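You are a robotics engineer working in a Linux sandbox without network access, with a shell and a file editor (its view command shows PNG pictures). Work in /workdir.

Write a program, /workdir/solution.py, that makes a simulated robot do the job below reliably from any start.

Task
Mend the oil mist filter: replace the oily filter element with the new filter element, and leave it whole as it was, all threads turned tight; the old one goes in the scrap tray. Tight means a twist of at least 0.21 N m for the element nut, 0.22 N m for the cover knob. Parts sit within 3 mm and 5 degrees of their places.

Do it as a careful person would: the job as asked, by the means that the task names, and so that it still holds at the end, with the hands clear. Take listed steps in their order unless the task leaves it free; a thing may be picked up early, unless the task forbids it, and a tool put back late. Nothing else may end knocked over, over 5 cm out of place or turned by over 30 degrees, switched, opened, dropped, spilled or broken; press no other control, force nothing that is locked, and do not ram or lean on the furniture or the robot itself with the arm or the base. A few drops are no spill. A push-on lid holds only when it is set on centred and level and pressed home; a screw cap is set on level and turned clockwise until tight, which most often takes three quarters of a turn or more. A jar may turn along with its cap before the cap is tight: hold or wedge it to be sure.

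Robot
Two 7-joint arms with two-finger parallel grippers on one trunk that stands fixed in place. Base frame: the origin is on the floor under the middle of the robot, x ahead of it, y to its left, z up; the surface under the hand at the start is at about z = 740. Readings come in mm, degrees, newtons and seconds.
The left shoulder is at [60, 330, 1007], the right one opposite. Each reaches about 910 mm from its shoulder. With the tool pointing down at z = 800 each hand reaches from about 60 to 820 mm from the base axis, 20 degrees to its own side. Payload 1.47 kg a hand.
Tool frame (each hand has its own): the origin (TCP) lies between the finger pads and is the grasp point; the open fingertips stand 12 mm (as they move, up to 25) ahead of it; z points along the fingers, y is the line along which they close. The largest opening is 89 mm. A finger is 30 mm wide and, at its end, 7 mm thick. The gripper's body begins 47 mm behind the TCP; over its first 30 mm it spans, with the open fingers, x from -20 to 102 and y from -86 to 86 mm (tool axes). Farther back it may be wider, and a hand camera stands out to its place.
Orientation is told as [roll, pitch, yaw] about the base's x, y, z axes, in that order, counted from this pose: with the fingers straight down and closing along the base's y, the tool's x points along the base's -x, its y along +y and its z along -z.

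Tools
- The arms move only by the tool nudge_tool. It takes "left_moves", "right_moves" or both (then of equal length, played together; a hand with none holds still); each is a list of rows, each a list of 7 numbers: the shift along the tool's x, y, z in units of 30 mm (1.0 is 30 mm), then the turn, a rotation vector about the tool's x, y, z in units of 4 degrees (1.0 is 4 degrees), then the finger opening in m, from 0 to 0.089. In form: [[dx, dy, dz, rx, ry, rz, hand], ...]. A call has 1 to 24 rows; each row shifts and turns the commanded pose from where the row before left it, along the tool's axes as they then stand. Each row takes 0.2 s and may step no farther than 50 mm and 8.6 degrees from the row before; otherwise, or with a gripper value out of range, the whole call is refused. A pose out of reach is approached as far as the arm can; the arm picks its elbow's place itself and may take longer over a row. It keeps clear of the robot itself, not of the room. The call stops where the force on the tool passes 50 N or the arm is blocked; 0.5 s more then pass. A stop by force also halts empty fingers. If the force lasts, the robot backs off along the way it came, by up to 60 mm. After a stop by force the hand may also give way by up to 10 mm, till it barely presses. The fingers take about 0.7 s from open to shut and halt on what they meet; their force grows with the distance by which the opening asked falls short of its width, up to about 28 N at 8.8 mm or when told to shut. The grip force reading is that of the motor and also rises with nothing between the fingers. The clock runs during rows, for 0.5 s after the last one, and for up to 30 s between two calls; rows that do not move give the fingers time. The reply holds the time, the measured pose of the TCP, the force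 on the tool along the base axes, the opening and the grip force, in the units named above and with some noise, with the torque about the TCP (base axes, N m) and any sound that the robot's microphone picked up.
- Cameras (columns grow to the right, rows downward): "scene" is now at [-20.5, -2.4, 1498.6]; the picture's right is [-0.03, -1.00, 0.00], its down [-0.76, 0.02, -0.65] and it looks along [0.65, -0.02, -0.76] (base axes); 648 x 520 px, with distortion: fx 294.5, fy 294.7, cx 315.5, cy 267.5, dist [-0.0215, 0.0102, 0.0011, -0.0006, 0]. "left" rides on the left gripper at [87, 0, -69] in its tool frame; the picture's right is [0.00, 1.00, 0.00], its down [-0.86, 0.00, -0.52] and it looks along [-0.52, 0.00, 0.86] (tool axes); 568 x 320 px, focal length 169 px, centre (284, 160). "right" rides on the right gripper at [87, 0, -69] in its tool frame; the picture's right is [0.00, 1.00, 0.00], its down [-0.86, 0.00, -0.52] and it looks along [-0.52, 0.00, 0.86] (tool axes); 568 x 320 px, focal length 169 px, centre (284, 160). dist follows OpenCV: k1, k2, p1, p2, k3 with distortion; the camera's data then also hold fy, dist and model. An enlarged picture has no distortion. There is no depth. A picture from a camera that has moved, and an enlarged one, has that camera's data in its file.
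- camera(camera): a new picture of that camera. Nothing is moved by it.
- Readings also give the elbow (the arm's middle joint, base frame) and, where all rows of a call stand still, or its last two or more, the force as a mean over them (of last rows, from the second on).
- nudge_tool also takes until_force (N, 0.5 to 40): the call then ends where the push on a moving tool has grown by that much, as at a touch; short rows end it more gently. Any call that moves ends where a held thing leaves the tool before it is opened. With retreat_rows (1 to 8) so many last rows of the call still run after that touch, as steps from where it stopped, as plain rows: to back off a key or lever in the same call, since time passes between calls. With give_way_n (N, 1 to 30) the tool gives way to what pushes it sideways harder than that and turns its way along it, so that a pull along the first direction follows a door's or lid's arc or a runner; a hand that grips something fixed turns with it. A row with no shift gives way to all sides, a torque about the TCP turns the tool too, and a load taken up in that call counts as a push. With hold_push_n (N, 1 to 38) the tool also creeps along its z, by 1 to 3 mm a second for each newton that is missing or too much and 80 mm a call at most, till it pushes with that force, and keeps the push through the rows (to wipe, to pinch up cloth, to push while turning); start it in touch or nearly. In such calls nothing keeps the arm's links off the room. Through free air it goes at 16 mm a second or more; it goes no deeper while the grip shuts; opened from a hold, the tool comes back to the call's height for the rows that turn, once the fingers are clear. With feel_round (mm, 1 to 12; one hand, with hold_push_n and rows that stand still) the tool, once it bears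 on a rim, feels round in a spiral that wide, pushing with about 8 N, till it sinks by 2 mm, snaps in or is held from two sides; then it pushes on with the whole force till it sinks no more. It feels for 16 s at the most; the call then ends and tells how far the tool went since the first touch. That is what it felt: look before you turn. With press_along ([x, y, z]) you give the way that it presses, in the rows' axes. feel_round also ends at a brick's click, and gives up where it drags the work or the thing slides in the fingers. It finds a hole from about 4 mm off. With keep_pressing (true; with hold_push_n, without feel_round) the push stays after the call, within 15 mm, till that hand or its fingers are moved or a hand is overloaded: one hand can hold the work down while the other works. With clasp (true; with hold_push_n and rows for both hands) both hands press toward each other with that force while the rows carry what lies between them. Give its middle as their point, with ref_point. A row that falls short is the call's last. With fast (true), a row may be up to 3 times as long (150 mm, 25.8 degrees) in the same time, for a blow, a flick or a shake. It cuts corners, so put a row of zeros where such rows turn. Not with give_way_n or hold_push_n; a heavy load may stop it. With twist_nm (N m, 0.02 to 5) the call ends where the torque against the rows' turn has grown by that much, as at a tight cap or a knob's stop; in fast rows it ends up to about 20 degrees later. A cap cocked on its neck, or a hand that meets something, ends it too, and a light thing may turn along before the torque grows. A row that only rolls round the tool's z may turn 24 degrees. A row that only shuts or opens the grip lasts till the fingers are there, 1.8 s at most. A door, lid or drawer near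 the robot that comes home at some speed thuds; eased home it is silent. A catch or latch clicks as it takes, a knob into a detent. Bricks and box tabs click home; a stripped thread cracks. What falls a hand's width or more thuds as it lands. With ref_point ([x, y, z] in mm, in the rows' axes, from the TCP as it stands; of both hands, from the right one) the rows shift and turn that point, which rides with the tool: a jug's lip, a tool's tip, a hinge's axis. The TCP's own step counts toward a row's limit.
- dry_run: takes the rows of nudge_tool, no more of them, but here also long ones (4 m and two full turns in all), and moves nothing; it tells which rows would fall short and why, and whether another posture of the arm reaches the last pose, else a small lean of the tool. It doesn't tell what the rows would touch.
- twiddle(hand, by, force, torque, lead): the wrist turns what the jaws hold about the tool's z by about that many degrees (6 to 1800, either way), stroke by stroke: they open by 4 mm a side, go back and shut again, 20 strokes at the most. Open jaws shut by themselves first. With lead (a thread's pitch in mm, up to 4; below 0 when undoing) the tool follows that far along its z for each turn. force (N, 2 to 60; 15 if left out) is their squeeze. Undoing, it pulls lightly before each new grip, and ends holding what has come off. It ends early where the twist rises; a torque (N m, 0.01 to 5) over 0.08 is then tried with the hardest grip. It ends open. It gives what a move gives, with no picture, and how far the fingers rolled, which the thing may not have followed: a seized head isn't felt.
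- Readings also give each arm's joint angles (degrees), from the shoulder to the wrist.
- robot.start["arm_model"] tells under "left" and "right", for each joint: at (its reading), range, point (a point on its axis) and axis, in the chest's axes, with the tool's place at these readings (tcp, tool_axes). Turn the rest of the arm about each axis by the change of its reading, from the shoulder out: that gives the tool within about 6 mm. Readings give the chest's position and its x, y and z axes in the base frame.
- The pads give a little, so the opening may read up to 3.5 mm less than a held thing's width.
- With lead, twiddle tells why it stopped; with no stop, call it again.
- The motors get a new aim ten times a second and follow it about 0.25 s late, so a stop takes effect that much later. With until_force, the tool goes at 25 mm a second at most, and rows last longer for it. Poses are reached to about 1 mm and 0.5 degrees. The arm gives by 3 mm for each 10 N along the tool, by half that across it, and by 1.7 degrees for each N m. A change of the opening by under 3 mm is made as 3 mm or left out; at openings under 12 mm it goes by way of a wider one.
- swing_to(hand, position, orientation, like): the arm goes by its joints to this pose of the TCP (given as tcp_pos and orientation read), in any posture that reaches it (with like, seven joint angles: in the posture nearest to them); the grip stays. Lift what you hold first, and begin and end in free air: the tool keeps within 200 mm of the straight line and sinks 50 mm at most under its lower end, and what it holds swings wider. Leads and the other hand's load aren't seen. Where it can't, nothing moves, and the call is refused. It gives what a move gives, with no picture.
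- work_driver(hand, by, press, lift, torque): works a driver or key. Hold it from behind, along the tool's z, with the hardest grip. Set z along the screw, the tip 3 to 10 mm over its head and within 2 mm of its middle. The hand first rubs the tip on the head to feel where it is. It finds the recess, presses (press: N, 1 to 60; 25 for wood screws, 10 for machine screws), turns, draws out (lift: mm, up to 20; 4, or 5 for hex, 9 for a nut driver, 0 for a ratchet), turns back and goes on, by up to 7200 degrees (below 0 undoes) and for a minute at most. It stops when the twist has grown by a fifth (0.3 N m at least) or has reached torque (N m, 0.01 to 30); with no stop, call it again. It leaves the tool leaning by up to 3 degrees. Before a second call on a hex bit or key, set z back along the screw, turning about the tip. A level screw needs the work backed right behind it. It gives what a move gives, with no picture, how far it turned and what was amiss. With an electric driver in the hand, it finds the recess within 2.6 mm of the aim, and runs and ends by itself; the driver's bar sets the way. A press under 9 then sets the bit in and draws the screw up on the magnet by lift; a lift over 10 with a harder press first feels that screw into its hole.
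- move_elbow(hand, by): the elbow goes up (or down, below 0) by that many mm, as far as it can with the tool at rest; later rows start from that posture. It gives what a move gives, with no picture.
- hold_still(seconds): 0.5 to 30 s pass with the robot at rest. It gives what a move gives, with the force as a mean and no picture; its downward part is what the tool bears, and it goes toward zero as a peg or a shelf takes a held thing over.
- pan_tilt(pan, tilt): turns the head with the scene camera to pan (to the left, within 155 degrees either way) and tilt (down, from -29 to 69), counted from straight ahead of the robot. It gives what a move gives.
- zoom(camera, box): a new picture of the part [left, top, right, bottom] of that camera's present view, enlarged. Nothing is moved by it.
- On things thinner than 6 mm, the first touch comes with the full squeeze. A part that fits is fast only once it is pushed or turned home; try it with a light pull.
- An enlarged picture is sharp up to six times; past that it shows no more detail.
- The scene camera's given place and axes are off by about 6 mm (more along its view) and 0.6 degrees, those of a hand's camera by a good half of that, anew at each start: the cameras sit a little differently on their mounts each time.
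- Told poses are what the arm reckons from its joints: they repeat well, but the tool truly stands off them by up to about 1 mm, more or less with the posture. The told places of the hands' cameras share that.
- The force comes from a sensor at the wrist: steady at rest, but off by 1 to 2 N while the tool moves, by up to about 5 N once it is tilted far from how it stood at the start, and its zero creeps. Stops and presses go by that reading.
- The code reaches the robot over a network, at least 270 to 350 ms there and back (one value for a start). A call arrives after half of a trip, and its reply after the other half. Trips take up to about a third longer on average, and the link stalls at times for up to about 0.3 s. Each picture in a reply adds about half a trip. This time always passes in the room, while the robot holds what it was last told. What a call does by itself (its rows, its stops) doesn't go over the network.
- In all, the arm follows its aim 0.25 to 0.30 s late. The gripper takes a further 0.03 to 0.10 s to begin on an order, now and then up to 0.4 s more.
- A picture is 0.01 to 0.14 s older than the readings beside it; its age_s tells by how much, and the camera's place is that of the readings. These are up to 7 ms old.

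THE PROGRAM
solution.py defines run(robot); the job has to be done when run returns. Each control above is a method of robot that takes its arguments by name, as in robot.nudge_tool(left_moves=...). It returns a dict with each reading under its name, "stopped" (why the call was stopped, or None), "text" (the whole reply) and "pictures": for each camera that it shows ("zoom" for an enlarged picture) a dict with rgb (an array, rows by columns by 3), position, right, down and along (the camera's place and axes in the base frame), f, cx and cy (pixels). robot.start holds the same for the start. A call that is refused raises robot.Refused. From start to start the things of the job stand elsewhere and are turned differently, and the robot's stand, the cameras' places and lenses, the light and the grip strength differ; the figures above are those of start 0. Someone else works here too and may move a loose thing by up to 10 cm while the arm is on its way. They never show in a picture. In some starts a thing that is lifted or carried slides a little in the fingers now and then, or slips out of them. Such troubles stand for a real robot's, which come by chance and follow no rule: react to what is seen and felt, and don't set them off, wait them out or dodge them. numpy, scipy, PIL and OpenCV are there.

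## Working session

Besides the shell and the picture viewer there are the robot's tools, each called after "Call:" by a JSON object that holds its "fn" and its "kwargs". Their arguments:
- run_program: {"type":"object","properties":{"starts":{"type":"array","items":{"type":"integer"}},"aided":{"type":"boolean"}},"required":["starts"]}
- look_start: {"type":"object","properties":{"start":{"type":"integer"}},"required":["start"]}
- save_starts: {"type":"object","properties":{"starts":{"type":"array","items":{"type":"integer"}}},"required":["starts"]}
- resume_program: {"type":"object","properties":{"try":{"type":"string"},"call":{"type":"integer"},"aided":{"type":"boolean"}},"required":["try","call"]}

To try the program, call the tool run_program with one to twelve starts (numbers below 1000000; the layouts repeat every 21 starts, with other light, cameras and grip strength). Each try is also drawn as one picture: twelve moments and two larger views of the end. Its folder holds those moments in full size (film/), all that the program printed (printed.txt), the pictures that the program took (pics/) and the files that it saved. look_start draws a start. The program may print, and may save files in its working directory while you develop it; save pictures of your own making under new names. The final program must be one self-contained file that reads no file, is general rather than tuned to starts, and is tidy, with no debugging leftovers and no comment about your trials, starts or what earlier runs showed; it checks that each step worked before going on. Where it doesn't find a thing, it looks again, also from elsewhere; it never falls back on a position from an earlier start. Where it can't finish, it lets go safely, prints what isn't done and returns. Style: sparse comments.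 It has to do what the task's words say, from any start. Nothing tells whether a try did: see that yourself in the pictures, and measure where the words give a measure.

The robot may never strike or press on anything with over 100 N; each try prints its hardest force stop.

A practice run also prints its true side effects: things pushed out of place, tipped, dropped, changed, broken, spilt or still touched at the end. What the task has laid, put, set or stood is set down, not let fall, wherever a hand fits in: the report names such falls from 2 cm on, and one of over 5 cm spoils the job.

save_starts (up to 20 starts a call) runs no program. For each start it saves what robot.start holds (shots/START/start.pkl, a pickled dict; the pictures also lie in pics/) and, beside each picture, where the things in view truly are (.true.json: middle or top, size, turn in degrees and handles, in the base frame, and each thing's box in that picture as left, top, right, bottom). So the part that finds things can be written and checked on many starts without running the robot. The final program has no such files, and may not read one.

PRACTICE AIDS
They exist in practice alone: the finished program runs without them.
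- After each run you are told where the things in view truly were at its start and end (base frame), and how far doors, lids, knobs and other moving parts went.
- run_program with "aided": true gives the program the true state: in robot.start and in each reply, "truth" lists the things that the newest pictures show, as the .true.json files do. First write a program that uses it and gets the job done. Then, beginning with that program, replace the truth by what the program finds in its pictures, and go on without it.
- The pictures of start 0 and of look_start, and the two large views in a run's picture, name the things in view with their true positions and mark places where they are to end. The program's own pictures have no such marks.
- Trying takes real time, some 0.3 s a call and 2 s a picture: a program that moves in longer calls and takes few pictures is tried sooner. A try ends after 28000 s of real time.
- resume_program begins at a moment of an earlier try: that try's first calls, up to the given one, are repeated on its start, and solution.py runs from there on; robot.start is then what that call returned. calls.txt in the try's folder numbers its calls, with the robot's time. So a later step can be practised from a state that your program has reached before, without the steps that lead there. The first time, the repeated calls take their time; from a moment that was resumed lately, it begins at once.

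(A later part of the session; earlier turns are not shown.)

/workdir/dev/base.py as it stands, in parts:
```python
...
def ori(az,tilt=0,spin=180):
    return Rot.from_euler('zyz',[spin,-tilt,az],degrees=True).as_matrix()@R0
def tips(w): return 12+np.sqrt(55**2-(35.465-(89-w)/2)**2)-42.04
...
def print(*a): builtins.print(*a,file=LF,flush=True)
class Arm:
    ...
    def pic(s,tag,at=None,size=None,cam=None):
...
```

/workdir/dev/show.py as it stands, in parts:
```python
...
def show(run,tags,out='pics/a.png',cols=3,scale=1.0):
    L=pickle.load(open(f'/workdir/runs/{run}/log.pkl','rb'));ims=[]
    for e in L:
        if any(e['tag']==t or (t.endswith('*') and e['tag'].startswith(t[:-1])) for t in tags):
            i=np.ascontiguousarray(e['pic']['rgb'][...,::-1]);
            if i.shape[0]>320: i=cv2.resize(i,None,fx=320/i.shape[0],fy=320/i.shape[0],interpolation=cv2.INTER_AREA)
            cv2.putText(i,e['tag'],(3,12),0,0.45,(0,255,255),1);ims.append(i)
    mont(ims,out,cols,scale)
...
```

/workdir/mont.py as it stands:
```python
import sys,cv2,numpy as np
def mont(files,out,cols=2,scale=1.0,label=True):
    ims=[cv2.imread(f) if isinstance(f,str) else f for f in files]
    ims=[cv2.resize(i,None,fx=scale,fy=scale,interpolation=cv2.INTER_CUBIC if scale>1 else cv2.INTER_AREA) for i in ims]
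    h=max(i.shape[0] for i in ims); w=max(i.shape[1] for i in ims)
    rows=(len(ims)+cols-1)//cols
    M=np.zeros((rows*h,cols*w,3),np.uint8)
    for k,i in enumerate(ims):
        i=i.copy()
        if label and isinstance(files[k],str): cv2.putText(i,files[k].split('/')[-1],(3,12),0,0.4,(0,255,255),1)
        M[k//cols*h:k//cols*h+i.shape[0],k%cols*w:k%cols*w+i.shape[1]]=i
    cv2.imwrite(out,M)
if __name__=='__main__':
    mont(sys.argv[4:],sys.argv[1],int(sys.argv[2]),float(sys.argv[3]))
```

View /workdir/runs/008_start2/film.png

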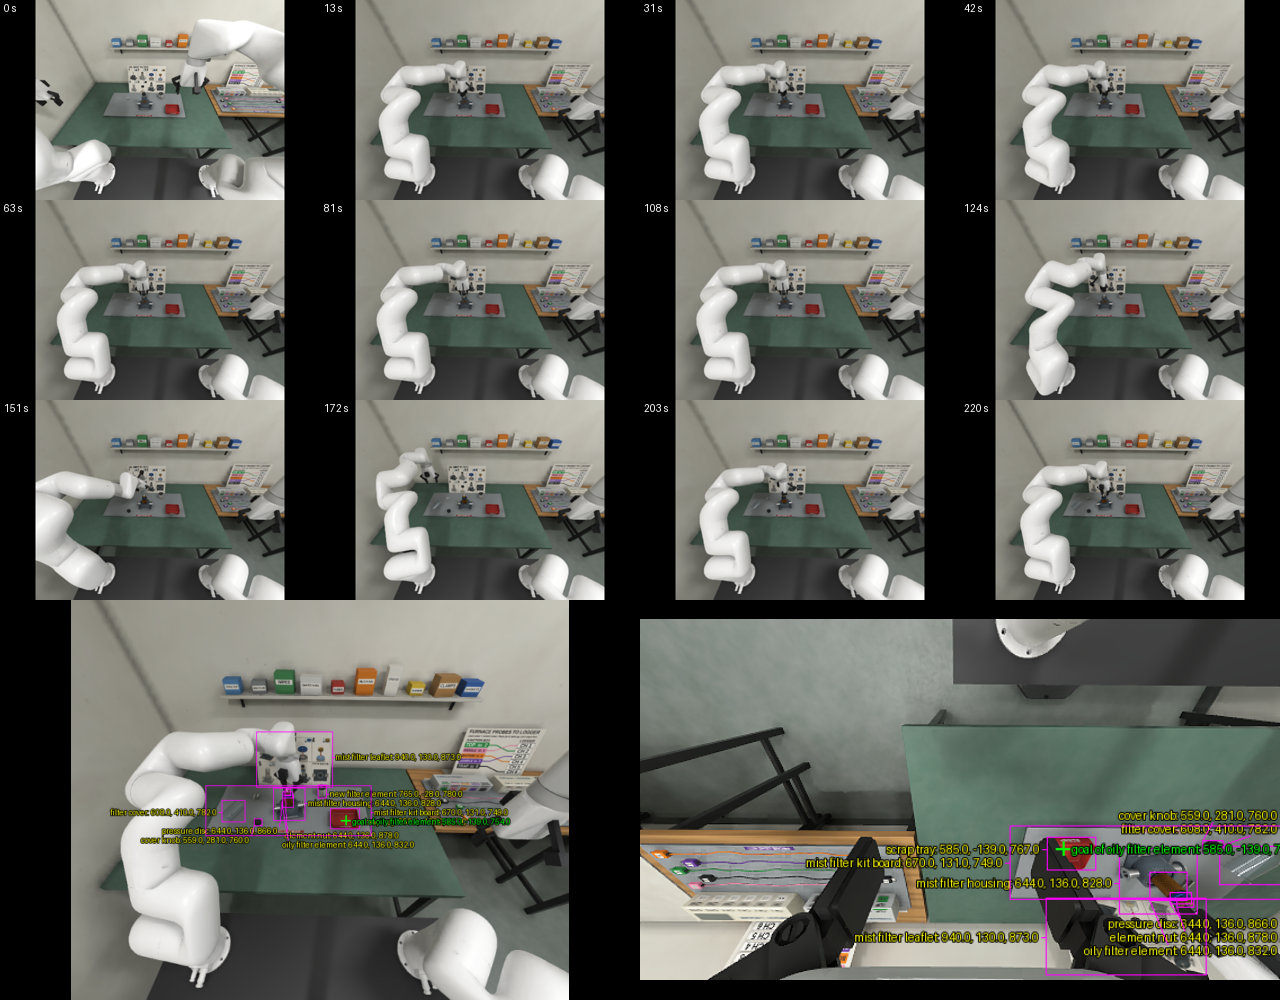

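```bash
cd /workdir
cat > dev/vis.py <<'E'
class View:
    """A picture with its camera, corrected by the mount error (shift, turn) found for that camera."""

    def __init__(self, pic, mount=None):
        self.rgb = np.asarray(pic['rgb'], np.float32)
        self.told_at = np.array(pic['position'], float)
        self.told_axes = Rot.from_matrix(np.array([pic['right'], pic['down'], pic['along']]).T).as_matrix()
        self.f, self.mid = pic['f'], np.array([pic['cx'], pic['cy']], float)
        self.smooth = cv2.GaussianBlur(self.rgb, (0, 0), 1.0)
        self.correct(np.zeros(6) if mount is None else mount)

    def correct(self, mount):
        self.at = self.told_at + self.told_axes @ mount[:3]
        self.axes = self.told_axes @ Rot.from_rotvec(mount[3:], degrees=True).as_matrix()

    def project(self, pts):
        v = (pts - self.at) @ self.axes
        return v[..., :2] / np.maximum(v[..., 2:], 1.0) * self.f + self.mid - 0.5

    def ground(self, uv, z):
        uv = (np.asarray(uv, float) + 0.5 - self.mid) / self.f
        ray = np.concatenate([uv, np.ones(uv.shape[:-1] + (1,))], -1) @ self.axes.T
        return self.at + ray * ((z - self.at[2]) / np.minimum(ray[..., 2:], -1e-3))

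    def scale(self, p):
        return self.f / max((p - self.at) @ self.axes[:, 2], 1.0)

    def inside(self, uv, margin=2):
        h, w = self.rgb.shape[:2]
        return (uv[..., 0] >= margin) & (uv[..., 0] < w - margin) & (uv[..., 1] >= margin) & (uv[..., 1] < h - margin)

    def sample(self, uv):
        flat = uv.reshape(-1, uv.shape[-2], 2).astype(np.float32)
        out = cv2.remap(self.smooth, flat[..., 0], flat[..., 1], cv2.INTER_LINEAR, borderMode=cv2.BORDER_REPLICATE)
        return out.reshape(uv.shape[:-1] + (3,))
E
cat > dev/t1.py <<'E'
import pickle,numpy as np,cv2
from scipy.spatial.transform import Rotation as Rot
np.set_printoptions(precision=2,suppress=True,linewidth=200)
exec(open('dev/vis.py').read())
for run in ['006_start0','006_start13']:
    L=pickle.load(open(f'runs/{run}/log.pkl','rb'))
    for e in L[2:14]:
        if e['tag']=='cover_side':continue
        v=View(e['pic']);print(e['tag'],e['R'].T@(v.at-e['p']),Rot.from_matrix(e['R'].T@v.axes).as_euler('xyz',degrees=True),v.f,v.mid)
E
python3 dev/t1.py
```

```text
over [ 86.37   0.43 -68.61] [-31.18  -0.04  90.02] 168.7 [284. 160.]
cal0 [ 86.26   0.55 -68.55] [-31.19  -0.04  90.04] 679.6 [354.5 343.3]
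cal1 [ 86.65   0.55 -68.65] [-31.17  -0.09  90.02] 674.9 [288. 104.]
cal2 [ 87.47  -0.48 -68.7 ] [-31.18   0.08  89.95] 674.9 [284. 104.]
cal3 [ 85.02  -1.03 -69.15] [-31.06   0.07  90.25] 674.9 [288. 100.]
knob_open [ 86.45   0.72 -68.8 ] [-31.1   -0.1   90.06] 539.9 [288.8  25.6]
knob_held [ 86.73   0.13 -68.5 ] [-31.19  -0.02  89.82] 534.5 [285.6  19. ]
knob_parked [ 86.59  -0.25 -69.5 ] [-31.13  -0.02  89.98] 473.6 [289.6 151.6]
cover_above [ 86.16   0.43 -68.98] [-31.1    0.02  90.07] 499.1 [289.9   3.2]
cover_grip [ 86.13   0.57 -68.8 ] [-31.18  -0.05  90.03] 274.1 [287.2  60.1]
cover_held [ 86.36   1.34 -69.03] [-31.09   0.07  90.15] 274.1 [284.8  60.1]
over [ 86.24   0.36 -69.24] [-31.     0.08  90.04] 168.7 [284. 160.]
cal0 [ 86.3    0.46 -69.32] [-31.     0.07  90.05] 679.6 [342.4 347.3]
cal1 [ 86.27  -0.01 -68.3 ] [-31.06   0.06  90.02] 666.5 [286.  102.7]
cal2 [ 87.03   0.46 -69.01] [-31.18  -0.12  90.01] 666.5 [284.  102.7]
cal3 [ 86.55   0.03 -68.95] [-31.23   0.07  90.4 ] 674.9 [284. 104.]
knob_open [ 86.29   0.15 -69.05] [-31.07   0.04  90.08] 539.9 [285.6  22.4]
knob_held [ 85.78   0.04 -68.95] [-31.     0.05  89.86] 534.5 [285.6  19. ]
knob_parked [ 86.3    0.48 -69.1 ] [-31.05   0.05  90.08] 477.8 [284.  152.9]
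cover_above [ 85.82  -0.01 -69.1 ] [-31.02   0.08  90.08] 499.9 [282.5   3. ]
cover_grip [ 85.94   0.19 -69.4 ] [-31.05   0.07  90.02] 275.5 [284.8  58.8]
cover_held [ 85.33   0.38 -69.3 ] [-31.02   0.07  90.  ] 274.1 [284.8  60.1]
```

```bash
cd /workdir; cat > dev/vis2.py <<'E'
UP = np.array([0.0, 0.0, 1.0])


def unit(v):
    return v / np.linalg.norm(v)


def frame_on(axis):
    side = unit(np.cross(axis, UP if abs(axis[2]) < 0.9 else [0.0, 1.0, 0.0]))
    return np.array([side, np.cross(axis, side), axis]).T


def outline(shape, centre, axis, eye, step=3.0):
    """Visible edge points of a turned shape and their tangents, as offsets in the shape's own frame."""
    frame = frame_on(axis)
    e = (eye - centre) @ frame
    pts, tans = [], []
    for r, h, kind in shape['rings']:
        n = max(8, int(2 * np.pi * r / step))
        phi = (np.arange(n) + 0.5) * 2 * np.pi / n
        c, s = np.cos(phi), np.sin(phi)
        wall = e[0] * c + e[1] * s > r
        seen = {'top': wall | (e[2] > h), 'foot': wall | (e[2] < h), 'band': wall, 'clear': wall | True,
                'top face': np.full(n, e[2] > h + 0.3 * np.hypot(e[0], e[1])),
                'foot face': np.full(n, e[2] < h - 0.3 * np.hypot(e[0], e[1]))}[kind]
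        pts.append(np.c_[r * c, r * s, np.full(n, h)][seen])
        tans.append(np.c_[-s, c, np.zeros(n)][seen])
    for r, h0, h1 in shape['walls']:
        away = np.hypot(e[0], e[1])
        if away > 1.15 * r:
            spread = np.sqrt(1 - (r / away) ** 2) * away / np.linalg.norm(e)
            n = max(1, int((h1 - h0) * spread / step))
            for sign in (-1, 1):
                phi = np.arctan2(e[1], e[0]) + sign * np.arccos(r / away)
                hs = h0 + (np.arange(n) + 0.5) * (h1 - h0) / n
                pts.append(np.c_[np.full(n, r * np.cos(phi)), np.full(n, r * np.sin(phi)), hs])
                tans.append(np.tile(UP, (n, 1)))
    return np.vstack(pts) @ frame.T, np.vstack(tans) @ frame.T


def edge_normals(view, pts, tans):
    uv = view.project(pts)
    t = view.project(pts + 0.2 * tans) - uv
    t /= np.linalg.norm(t, axis=-1, keepdims=True) + 1e-9
    return uv, np.stack([t[..., 1], -t[..., 0]], -1)


def find_edges(view, uv, normal, reach):
    """Along each normal, the offset (px) of the most likely edge within reach, and its strength from 0 to 1."""
    steps = np.arange(-np.ceil(reach) - 2, np.ceil(reach) + 2.1, 0.5)
    along = np.stack([-normal[:, 1], normal[:, 0]], -1)
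    line = uv[:, None] + normal[:, None] * steps[None, :, None]
    shade = sum(view.sample(line + k * along[:, None]) for k in (-2.0, 0.0, 2.0)) / 3
    slope = np.linalg.norm(shade[:, 4:] - shade[:, :-4], axis=-1)
    steps = steps[2:-2]
    strength = slope / (slope + 3.0 + 0.02 * shade.mean((1, 2))[:, None])
    peak = np.zeros_like(slope, bool)
    peak[:, 1:-1] = (slope[:, 1:-1] >= slope[:, :-2]) & (slope[:, 1:-1] > slope[:, 2:])
    best = np.argmax(peak * (0.02 * np.log1p(slope) + strength) * np.exp(-0.35 * (steps / reach) ** 2), 1)
    best = np.clip(best, 1, len(steps) - 2)
    row = np.arange(len(uv))
    a, b, c = slope[row, best - 1], slope[row, best], slope[row, best + 1]
    shift = np.clip(0.25 * (a - c) / np.minimum(a - 2 * b + c, -1e-6), -0.5, 0.5)
    return steps[best] + shift, strength[row, best] * peak[row, best]


def fit_edges(views, shape, place, start, spread, reaches=(3.0, 2.0, 1.2, 0.8), hidden=None, adjust=None):
    """Fits the numbers that place(numbers) turns into (centre, axis), so that the outline lies on edges in all views.

    Returns the numbers and the share of the outline that is borne out."""
    x = np.array(start, float)
    share = 0.0
    for reach in reaches:
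        if adjust:
            adjust(x)
        centre, axis = place(x)
        marks = []
        for view in views:
            off, tans = outline(shape, centre, axis, view.at, 1.5)
            uv, normal = edge_normals(view, centre + off, tans)
            keep = view.inside(uv, 4)
            if hidden:
                keep &= ~hidden(view, centre + off)
            if keep.sum() < 12:
                continue
            scale = view.scale(centre)
            shift, strength = find_edges(view, uv[keep], normal[keep], max(reach * scale, 1.5))
            marks.append((view, off[keep], uv[keep] + normal[keep] * shift[:, None], normal[keep], strength, scale))
        if not marks:
            return x, 0.0
        strength = np.concatenate([m[4] for m in marks])
        grain = np.concatenate([np.full(len(m[4]), 0.6 / m[5]) for m in marks])

        def misses(y):
            if adjust:
                adjust(y)
            c, a = place(y)
            turn = Rot.from_rotvec(np.cross(axis, a)).as_matrix()
            return np.concatenate([((v.project(c + off @ turn.T) - uv) * n).sum(1) / s for v, off, uv, n, _, s in marks])

        soft = np.hypot(0.15 + 0.2 * reach, grain)
        for _ in range(4):
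            miss = misses(x)
            slope = np.array([misses(x + d) - miss for d in 0.02 * np.eye(len(x))]).T / 0.02
            w = strength ** 2 / (1 + (miss / soft) ** 2) ** 2 / soft ** 2
            prior = 8.0 / np.square(spread)
            x = x - np.linalg.solve((slope.T * w) @ slope + np.diag(prior), (slope.T * w) @ miss + prior * (x - start))
        share = float(np.mean(np.clip((strength - 0.25) / 0.25, 0, 1) * (np.abs(misses(x)) < 0.45 + grain)))
    return x, share
E
cat > dev/dv.py <<'E'
import pickle,numpy as np,cv2,sys
from scipy.spatial.transform import Rotation as Rot
np.set_printoptions(precision=2,suppress=True,linewidth=200)
sys.path.insert(0,'/workdir')
from mont import mont
def load(run): return pickle.load(open(f'/workdir/runs/{run}/log.pkl','rb'))
def draw(v,items,outline,txt='',zoom=1,crop=None):
    im=np.ascontiguousarray(v.rgb[...,::-1]).astype(np.uint8)
    im=cv2.resize(im,None,fx=zoom,fy=zoom,interpolation=cv2.INTER_CUBIC)
    for sh,c,a in items:
        off,_=outline(sh,np.array(c,float),np.array(a,float),v.at,3)
        for u in (v.project(c+off)+.5)*zoom-.5:
            if 0<=u[0]<im.shape[1] and 0<=u[1]<im.shape[0]: cv2.circle(im,(int(round(u[0])),int(round(u[1]))),1 if zoom>1 else 0,(0,255,0),-1)
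    if crop:
        u=(v.project(np.array(items[0][1],float))*zoom).astype(int);im=cv2.getRectSubPix(im,crop,(float(u[0]),float(u[1])))
    cv2.putText(im,txt,(3,12),0,0.45,(0,255,255),1)
    return im
E
cat > dev/t2.py <<'E'
exec(open('dev/dv.py').read());exec(open('dev/vis.py').read());exec(open('dev/vis2.py').read())
KNOB=dict(rings=[(17.5,10.0,'top'),(17.7,-10,'foot')],walls=[(17.8,-10,9)])
ims=[]
for run,H in [('006_start0',(590,180)),('006_start13',(690,180)),('006_start5',(590,180)),('006_start10',(690,80))]:
    E={e['tag']:e for e in load(run)}
    vs=[View(E[t]['pic']) for t in('cal0','cal1','cal2','cal3')]
    def adj(x):
        for v in vs:v.correct(x[3:])
    x,sh=fit_edges(vs,KNOB,lambda x:(x[:3],UP),[*H,908.5,0,0,0,0,0,0],np.array([10,10,3,4,4,4,.4,.4,.4]),(6,5,4,3,2,1.2,.8,.8),adjust=adj)
    print(run,x,sh);adj(x)
    pickle.dump(x,open(f'dev/cal_{run}.pkl','wb'))
    if run in('006_start0','006_start13'): ims+=[draw(v,[(KNOB,x[:3],UP)],outline,'',2,(420,420)) for v in vs]
mont(ims,'pics/a.png',4)
E
python3 dev/t2.py
```

```text
006_start0 [589.64 179.57 906.55   0.12   0.64  -2.11   0.05   0.16   0.17] 0.6714563369750977
006_start13 [689.78 180.35 909.8    0.69  -1.59  -3.48  -0.37   0.23   0.17] 0.7590799331665039
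006_start5 [590.29 180.03 909.78   3.99  -0.74  -2.73  -0.29   0.23   0.02] 0.7795876264572144
006_start10 [690.41  81.37 908.7    2.15  -1.97  -2.52  -0.08   0.23   0.14] 0.5956971049308777
```

View /workdir/pics/a.png

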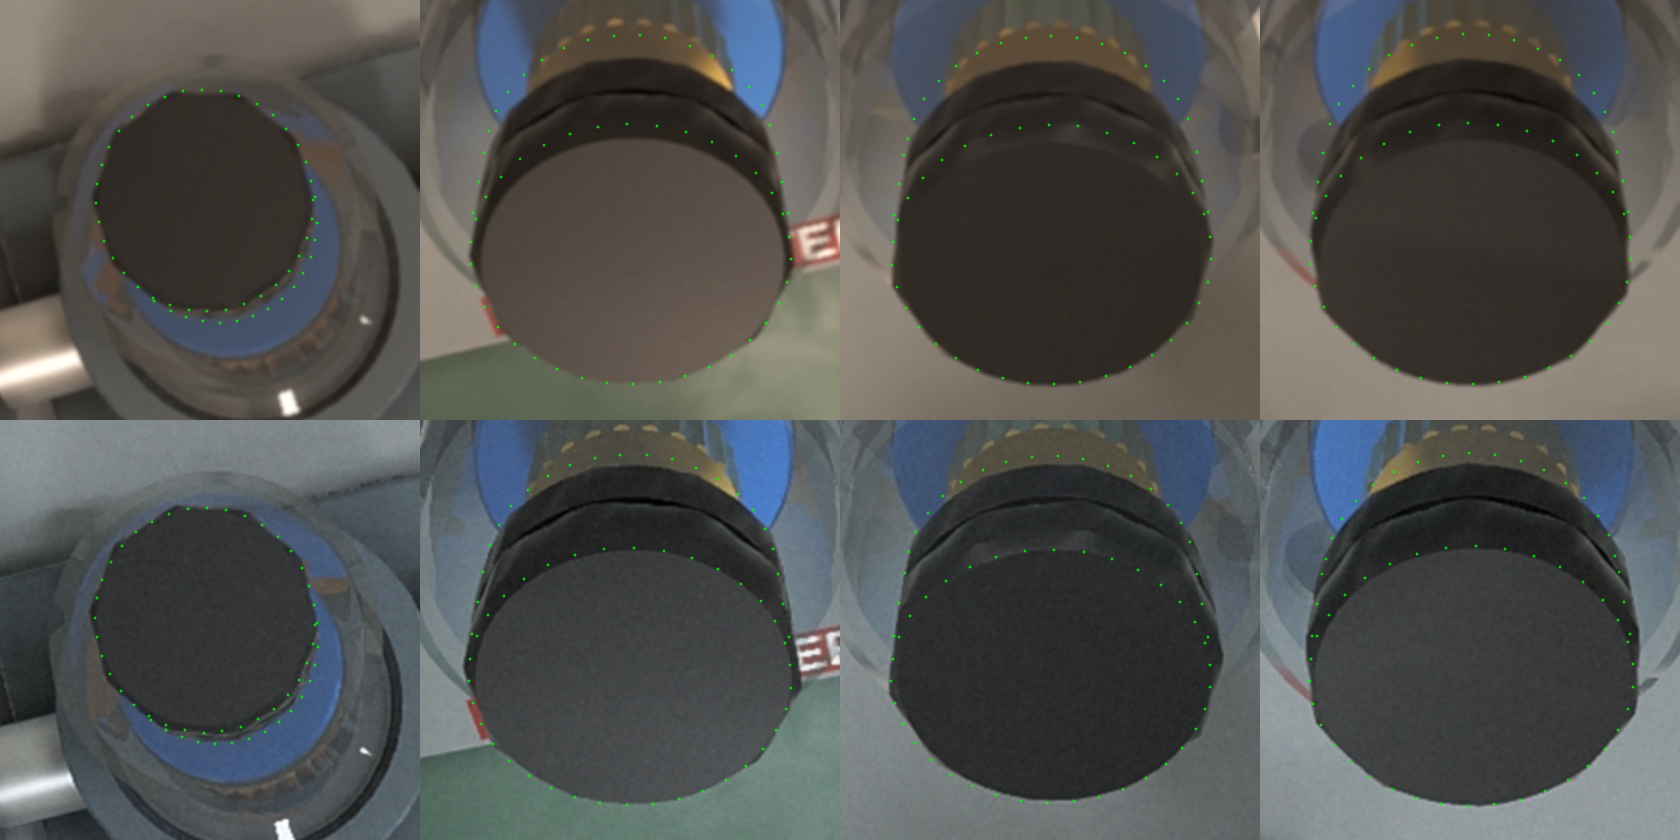

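```bash
cd /workdir && ls && ls dev runs && cat dev/base.py
```

```text
dev
mont.py
pics
runs
shots
solution.py
start0
tab.py
dev:
base.py
cal_006_start0.pkl
cal_006_start10.pkl
cal_006_start13.pkl
cal_006_start5.pkl
dv.py
e1.py
e2.py
e3.py
e4.py
e5.py
fl.sh
kin.py
show.py
t1.py
t2.py
vis.py
vis2.py

runs:
002_start0
003_start0
004_start0
005_start0
005_start10
005_start13
006_start0
006_start10
006_start13
006_start5
007_start0
008_start0
008_start1
008_start2
008_start3
008_start4
import numpy as np, cv2, pickle
from scipy.spatial.transform import Rotation as Rot
np.set_printoptions(precision=2,suppress=True,linewidth=200)
R0=np.diag([-1.,1,-1])
def ori(az,tilt=0,spin=180):
    return Rot.from_euler('zyz',[spin,-tilt,az],degrees=True).as_matrix()@R0
def tips(w): return 12+np.sqrt(55**2-(35.465-(89-w)/2)**2)-42.04
LOG=[]
import builtins
LF=open('log.txt','w')
def print(*a): builtins.print(*a,file=LF,flush=True)
class Arm:
    def __init__(s,robot,hand='left'):
        s.r=robot;s.h=hand;s.take(robot.start);s.grip=0.089;s.sync()
    def sync(s): s.cp=s.p.copy();s.cR=s.R.copy()
    def take(s,r,show=False):
        s.last=r;h=s.h
        s.p=np.array(r[h+'_tcp_pos']);s.R=Rot.from_euler('xyz',r[h+'_orientation'],degrees=True).as_matrix()@R0
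        s.f=np.array(r.get(h+'_mean force',r[h+'_wrist_force']));s.open=r[h+'_opening'];s.q=r[h+'_joint angles'];s.tq=r[h+'_torque']
        if show:
            ex=[l[:130] for l in r['text'].split('\n') if not l.startswith(('left','right','chest','head','clock'))]
            print(show,'t',r['clock'],'p',s.p,'o',r[h+'_orientation'],'f',s.f,'tq',s.tq,'op',s.open,r[h+'_grasp_force'],'q7',s.q[6],*ex)
        return r
    def call(s,rows,show,**k):
        r=s.take(s.r.nudge_tool(**{s.h+'_moves':[[float(v) for v in r] for r in rows]},**k),show)
        if r['stopped'] or 'hold_push_n' in k:
            if 'twist_nm' in k:
                d=Rot.from_matrix(s.cR.T@s.R).as_rotvec()
                m=s.cR.T@s.R;s.cR=s.cR@Rot.from_euler('z',np.arctan2(m[1,0]-m[0,1],m[0,0]+m[1,1])).as_matrix()
            s.cp[2]=s.p[2]
        else:
            for w in rows:
                s.cp=s.cp+s.cR@np.array(w[:3])*30;s.cR=s.cR@Rot.from_rotvec(np.array(w[3:6])*4,degrees=True).as_matrix()
        return r
    def rows(s,p,R,step=45,turn=8):
        rv=Rot.from_matrix(s.cR.T@R).as_rotvec()
        n=int(max(1,np.ceil(np.linalg.norm(p-s.cp)/step),np.ceil(np.degrees(np.linalg.norm(rv))/turn)))
        out=[];Rc=s.cR
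        for i in range(n):
            out.append([*(Rc.T@(p-s.cp)/n/30),*(np.degrees(rv)/n/4),s.grip]);Rc=Rc@Rot.from_rotvec(rv/n).as_matrix()
        return out
    def go(s,p,R=None,step=45,turn=8,show='go',still=0,**k):
        R=s.cR if R is None else R
        rows=s.rows(np.array(p,float),R,step,turn)+[[0,0,0,0,0,0,s.grip]]*still
        for i in range(0,len(rows),24):
            r=s.call(rows[i:i+24],show,**k)
            if r['stopped']:break
        return r
    def settle(s,p,R=None):
        R=s.cR if R is None else R
        for i in range(3):
            s.go(p,R,still=2,show='settle')
            e=s.p-p
            if np.hypot(e[0],e[1])<0.6:break
            s.cp=s.cp+0.8*e;s.cR=Rot.from_rotvec(0.7*Rot.from_matrix(s.R@s.cR.T).as_rotvec()).as_matrix()@s.cR
    def swing(s,p,R,like=None):
        o=Rot.from_matrix(R@R0).as_euler('xyz',degrees=True)
        k={} if like is None else {'like':like}
        r=s.take(s.r.swing_to(hand=s.h,position=[float(v) for v in p],orientation=[float(v) for v in o],**k),'swing');s.cp=np.array(p,float);s.cR=R
        return r
    def fingers(s,mm,still=0,show='grip'):
        s.grip=mm/1000
        return s.call([[0,0,0,0,0,0,s.grip]]*(1+still),show)
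    def rollrows(s,deg,rate=24):
        n=max(1,int(np.ceil(abs(deg)/rate)));return [[0,0,0,0,0,deg/n/4,s.grip]]*n
    def roll(s,deg,rate=24,show='roll',**k):
        return s.call(s.rollrows(deg,rate),show,**k)
    def pic(s,tag,at=None,size=None,cam=None):
        cam=cam or s.h
        if at is None: r=s.r.camera(camera=cam);p=r['pictures'][cam]
        else:
            if cam==s.h:
                c=s.p+s.R@[87,0,-69];A=s.R@np.array([[0,1,0],[-.856,0,-.517],[-.517,0,.856]]).T;f,cx,cy,W,Hh=168.7,284,160,568,320
            else:
                q=s.r.start['pictures'].get('scene') or SC[0];c=q['position'];A=np.array([q['right'],q['down'],q['along']]).T;f,cx,cy=q['f'],q['cx'],q['cy'];W,Hh=648,520
            v=A.T@(np.array(at)-c);u=cx+f*v[0]/v[2];w=cy+f*v[1]/v[2];hh=max(f*size/2/v[2],Hh/12);hw=hh*W/Hh
            hh=min(hh,Hh/2);hw=min(hw,W/2)
            u=np.clip(u,hw,W-hw);w=np.clip(w,hh,Hh-hh)
            r=s.r.zoom(camera=cam,box=[int(u-hw),int(w-hh),int(u+hw),int(w+hh)]);p=r['pictures']['zoom']
        LOG.append(dict(tag=tag,pic=p,p=s.p.copy(),R=s.R.copy(),open=s.open,truth=r.get('truth')))
        if r.get('truth'):
            for o in r['truth']: TR[o['name']]=o
        return p
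TR={}
def tr(*names):
    for o in TR.values():
        if any(n in o['name'] for n in names): print('   T',o['name'],o.get('centre'),o.get('yaw'),o.get('tilt'))
def azim(p): return np.degrees(np.arctan2(p[1]-330,p[0]-60))
```

```bash
cd /workdir && cat dev/vis.py dev/vis2.py dev/t2.py dev/dv.py
```

```text
class View:
    """A picture with its camera, corrected by the mount error (shift, turn) found for that camera."""

    def __init__(self, pic, mount=None):
        self.rgb = np.asarray(pic['rgb'], np.float32)
        self.told_at = np.array(pic['position'], float)
        self.told_axes = Rot.from_matrix(np.array([pic['right'], pic['down'], pic['along']]).T).as_matrix()
        self.f, self.mid = pic['f'], np.array([pic['cx'], pic['cy']], float)
        self.smooth = cv2.GaussianBlur(self.rgb, (0, 0), 1.0)
        self.correct(np.zeros(6) if mount is None else mount)

    def correct(self, mount):
        self.at = self.told_at + self.told_axes @ mount[:3]
        self.axes = self.told_axes @ Rot.from_rotvec(mount[3:], degrees=True).as_matrix()

    def project(self, pts):
        v = (pts - self.at) @ self.axes
        return v[..., :2] / np.maximum(v[..., 2:], 1.0) * self.f + self.mid - 0.5

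    def ground(self, uv, z):
        uv = (np.asarray(uv, float) + 0.5 - self.mid) / self.f
        ray = np.concatenate([uv, np.ones(uv.shape[:-1] + (1,))], -1) @ self.axes.T
        return self.at + ray * ((z - self.at[2]) / np.minimum(ray[..., 2:], -1e-3))

    def scale(self, p):
        return self.f / max((p - self.at) @ self.axes[:, 2], 1.0)

    def inside(self, uv, margin=2):
        h, w = self.rgb.shape[:2]
        return (uv[..., 0] >= margin) & (uv[..., 0] < w - margin) & (uv[..., 1] >= margin) & (uv[..., 1] < h - margin)

    def sample(self, uv):
        flat = uv.reshape(-1, uv.shape[-2], 2).astype(np.float32)
        out = cv2.remap(self.smooth, flat[..., 0], flat[..., 1], cv2.INTER_LINEAR, borderMode=cv2.BORDER_REPLICATE)
        return out.reshape(uv.shape[:-1] + (3,))
UP = np.array([0.0, 0.0, 1.0])


def unit(v):
    return v / np.linalg.norm(v)


def frame_on(axis):
    side = unit(np.cross(axis, UP if abs(axis[2]) < 0.9 else [0.0, 1.0, 0.0]))
    return np.array([side, np.cross(axis, side), axis]).T


def outline(shape, centre, axis, eye, step=3.0):
    """Visible edge points of a turned shape and their tangents, as offsets in the shape's own frame."""
    frame = frame_on(axis)
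    e = (eye - centre) @ frame
    pts, tans = [], []
    for r, h, kind in shape['rings']:
        n = max(8, int(2 * np.pi * r / step))
        phi = (np.arange(n) + 0.5) * 2 * np.pi / n
        c, s = np.cos(phi), np.sin(phi)
        wall = e[0] * c + e[1] * s > r
        seen = {'top': wall | (e[2] > h), 'foot': wall | (e[2] < h), 'band': wall, 'clear': wall | True,
                'top face': np.full(n, e[2] > h + 0.3 * np.hypot(e[0], e[1])),
                'foot face': np.full(n, e[2] < h - 0.3 * np.hypot(e[0], e[1]))}[kind]
        pts.append(np.c_[r * c, r * s, np.full(n, h)][seen])
        tans.append(np.c_[-s, c, np.zeros(n)][seen])
    for r, h0, h1 in shape['walls']:
        away = np.hypot(e[0], e[1])
        if away > 1.15 * r:
            spread = np.sqrt(1 - (r / away) ** 2) * away / np.linalg.norm(e)
            n = max(1, int((h1 - h0) * spread / step))
            for sign in (-1, 1):
                phi = np.arctan2(e[1], e[0]) + sign * np.arccos(r / away)
                hs = h0 + (np.arange(n) + 0.5) * (h1 - h0) / n
                pts.append(np.c_[np.full(n, r * np.cos(phi)), np.full(n, r * np.sin(phi)), hs])
                tans.append(np.tile(UP, (n, 1)))
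    return np.vstack(pts) @ frame.T, np.vstack(tans) @ frame.T


def edge_normals(view, pts, tans):
    uv = view.project(pts)
    t = view.project(pts + 0.2 * tans) - uv
    t /= np.linalg.norm(t, axis=-1, keepdims=True) + 1e-9
    return uv, np.stack([t[..., 1], -t[..., 0]], -1)


def find_edges(view, uv, normal, reach):
    """Along each normal, the offset (px) of the most likely edge within reach, and its strength from 0 to 1."""
    steps = np.arange(-np.ceil(reach) - 2, np.ceil(reach) + 2.1, 0.5)
    along = np.stack([-normal[:, 1], normal[:, 0]], -1)
    line = uv[:, None] + normal[:, None] * steps[None, :, None]
    shade = sum(view.sample(line + k * along[:, None]) for k in (-2.0, 0.0, 2.0)) / 3
    slope = np.linalg.norm(shade[:, 4:] - shade[:, :-4], axis=-1)
    steps = steps[2:-2]
    strength = slope / (slope + 3.0 + 0.02 * shade.mean((1, 2))[:, None])
    peak = np.zeros_like(slope, bool)
    peak[:, 1:-1] = (slope[:, 1:-1] >= slope[:, :-2]) & (slope[:, 1:-1] > slope[:, 2:])
    best = np.argmax(peak * (0.02 * np.log1p(slope) + strength) * np.exp(-0.35 * (steps / reach) ** 2), 1)
    best = np.clip(best, 1, len(steps) - 2)
    row = np.arange(len(uv))
    a, b, c = slope[row, best - 1], slope[row, best], slope[row, best + 1]
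    shift = np.clip(0.25 * (a - c) / np.minimum(a - 2 * b + c, -1e-6), -0.5, 0.5)
    return steps[best] + shift, strength[row, best] * peak[row, best]


def fit_edges(views, shape, place, start, spread, reaches=(3.0, 2.0, 1.2, 0.8), hidden=None, adjust=None):
    """Fits the numbers that place(numbers) turns into (centre, axis), so that the outline lies on edges in all views.

    Returns the numbers and the share of the outline that is borne out."""
    x = np.array(start, float)
    share = 0.0
    for reach in reaches:
        if adjust:
            adjust(x)
        centre, axis = place(x)
        marks = []
        for view in views:
            off, tans = outline(shape, centre, axis, view.at, 1.5)
            uv, normal = edge_normals(view, centre + off, tans)
            keep = view.inside(uv, 4)
            if hidden:
                keep &= ~hidden(view, centre + off)
            if keep.sum() < 12:
                continue
            scale = view.scale(centre)
            shift, strength = find_edges(view, uv[keep], normal[keep], max(reach * scale, 1.5))
            marks.append((view, off[keep], uv[keep] + normal[keep] * shift[:, None], normal[keep], strength, scale))
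        if not marks:
            return x, 0.0
        strength = np.concatenate([m[4] for m in marks])
        grain = np.concatenate([np.full(len(m[4]), 0.6 / m[5]) for m in marks])

        def misses(y):
            if adjust:
                adjust(y)
            c, a = place(y)
            turn = Rot.from_rotvec(np.cross(axis, a)).as_matrix()
            return np.concatenate([((v.project(c + off @ turn.T) - uv) * n).sum(1) / s for v, off, uv, n, _, s in marks])

        soft = np.hypot(0.15 + 0.2 * reach, grain)
        for _ in range(4):
            miss = misses(x)
            slope = np.array([misses(x + d) - miss for d in 0.02 * np.eye(len(x))]).T / 0.02
            w = strength ** 2 / (1 + (miss / soft) ** 2) ** 2 / soft ** 2
            prior = 8.0 / np.square(spread)
            x = x - np.linalg.solve((slope.T * w) @ slope + np.diag(prior), (slope.T * w) @ miss + prior * (x - start))
        share = float(np.mean(np.clip((strength - 0.25) / 0.25, 0, 1) * (np.abs(misses(x)) < 0.45 + grain)))
    return x, share
exec(open('dev/dv.py').read());exec(open('dev/vis.py').read());exec(open('dev/vis2.py').read())
KNOB=dict(rings=[(17.5,10.0,'top'),(17.7,-10,'foot')],walls=[(17.8,-10,9)])
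ims=[]
for run,H in [('006_start0',(590,180)),('006_start13',(690,180)),('006_start5',(590,180)),('006_start10',(690,80))]:
    E={e['tag']:e for e in load(run)}
    vs=[View(E[t]['pic']) for t in('cal0','cal1','cal2','cal3')]
    def adj(x):
        for v in vs:v.correct(x[3:])
    x,sh=fit_edges(vs,KNOB,lambda x:(x[:3],UP),[*H,908.5,0,0,0,0,0,0],np.array([10,10,3,4,4,4,.4,.4,.4]),(6,5,4,3,2,1.2,.8,.8),adjust=adj)
    print(run,x,sh);adj(x)
    pickle.dump(x,open(f'dev/cal_{run}.pkl','wb'))
    if run in('006_start0','006_start13'): ims+=[draw(v,[(KNOB,x[:3],UP)],outline,'',2,(420,420)) for v in vs]
mont(ims,'pics/a.png',4)
import pickle,numpy as np,cv2,sys
from scipy.spatial.transform import Rotation as Rot
np.set_printoptions(precision=2,suppress=True,linewidth=200)
sys.path.insert(0,'/workdir')
from mont import mont
def load(run): return pickle.load(open(f'/workdir/runs/{run}/log.pkl','rb'))
def draw(v,items,outline,txt='',zoom=1,crop=None):
    im=np.ascontiguousarray(v.rgb[...,::-1]).astype(np.uint8)
    im=cv2.resize(im,None,fx=zoom,fy=zoom,interpolation=cv2.INTER_CUBIC)
    for sh,c,a in items:
        off,_=outline(sh,np.array(c,float),np.array(a,float),v.at,3)
        for u in (v.project(c+off)+.5)*zoom-.5:
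            if 0<=u[0]<im.shape[1] and 0<=u[1]<im.shape[0]: cv2.circle(im,(int(round(u[0])),int(round(u[1]))),1 if zoom>1 else 0,(0,255,0),-1)
    if crop:
        u=(v.project(np.array(items[0][1],float))*zoom).astype(int);im=cv2.getRectSubPix(im,crop,(float(u[0]),float(u[1])))
    cv2.putText(im,txt,(3,12),0,0.45,(0,255,255),1)
    return im
```

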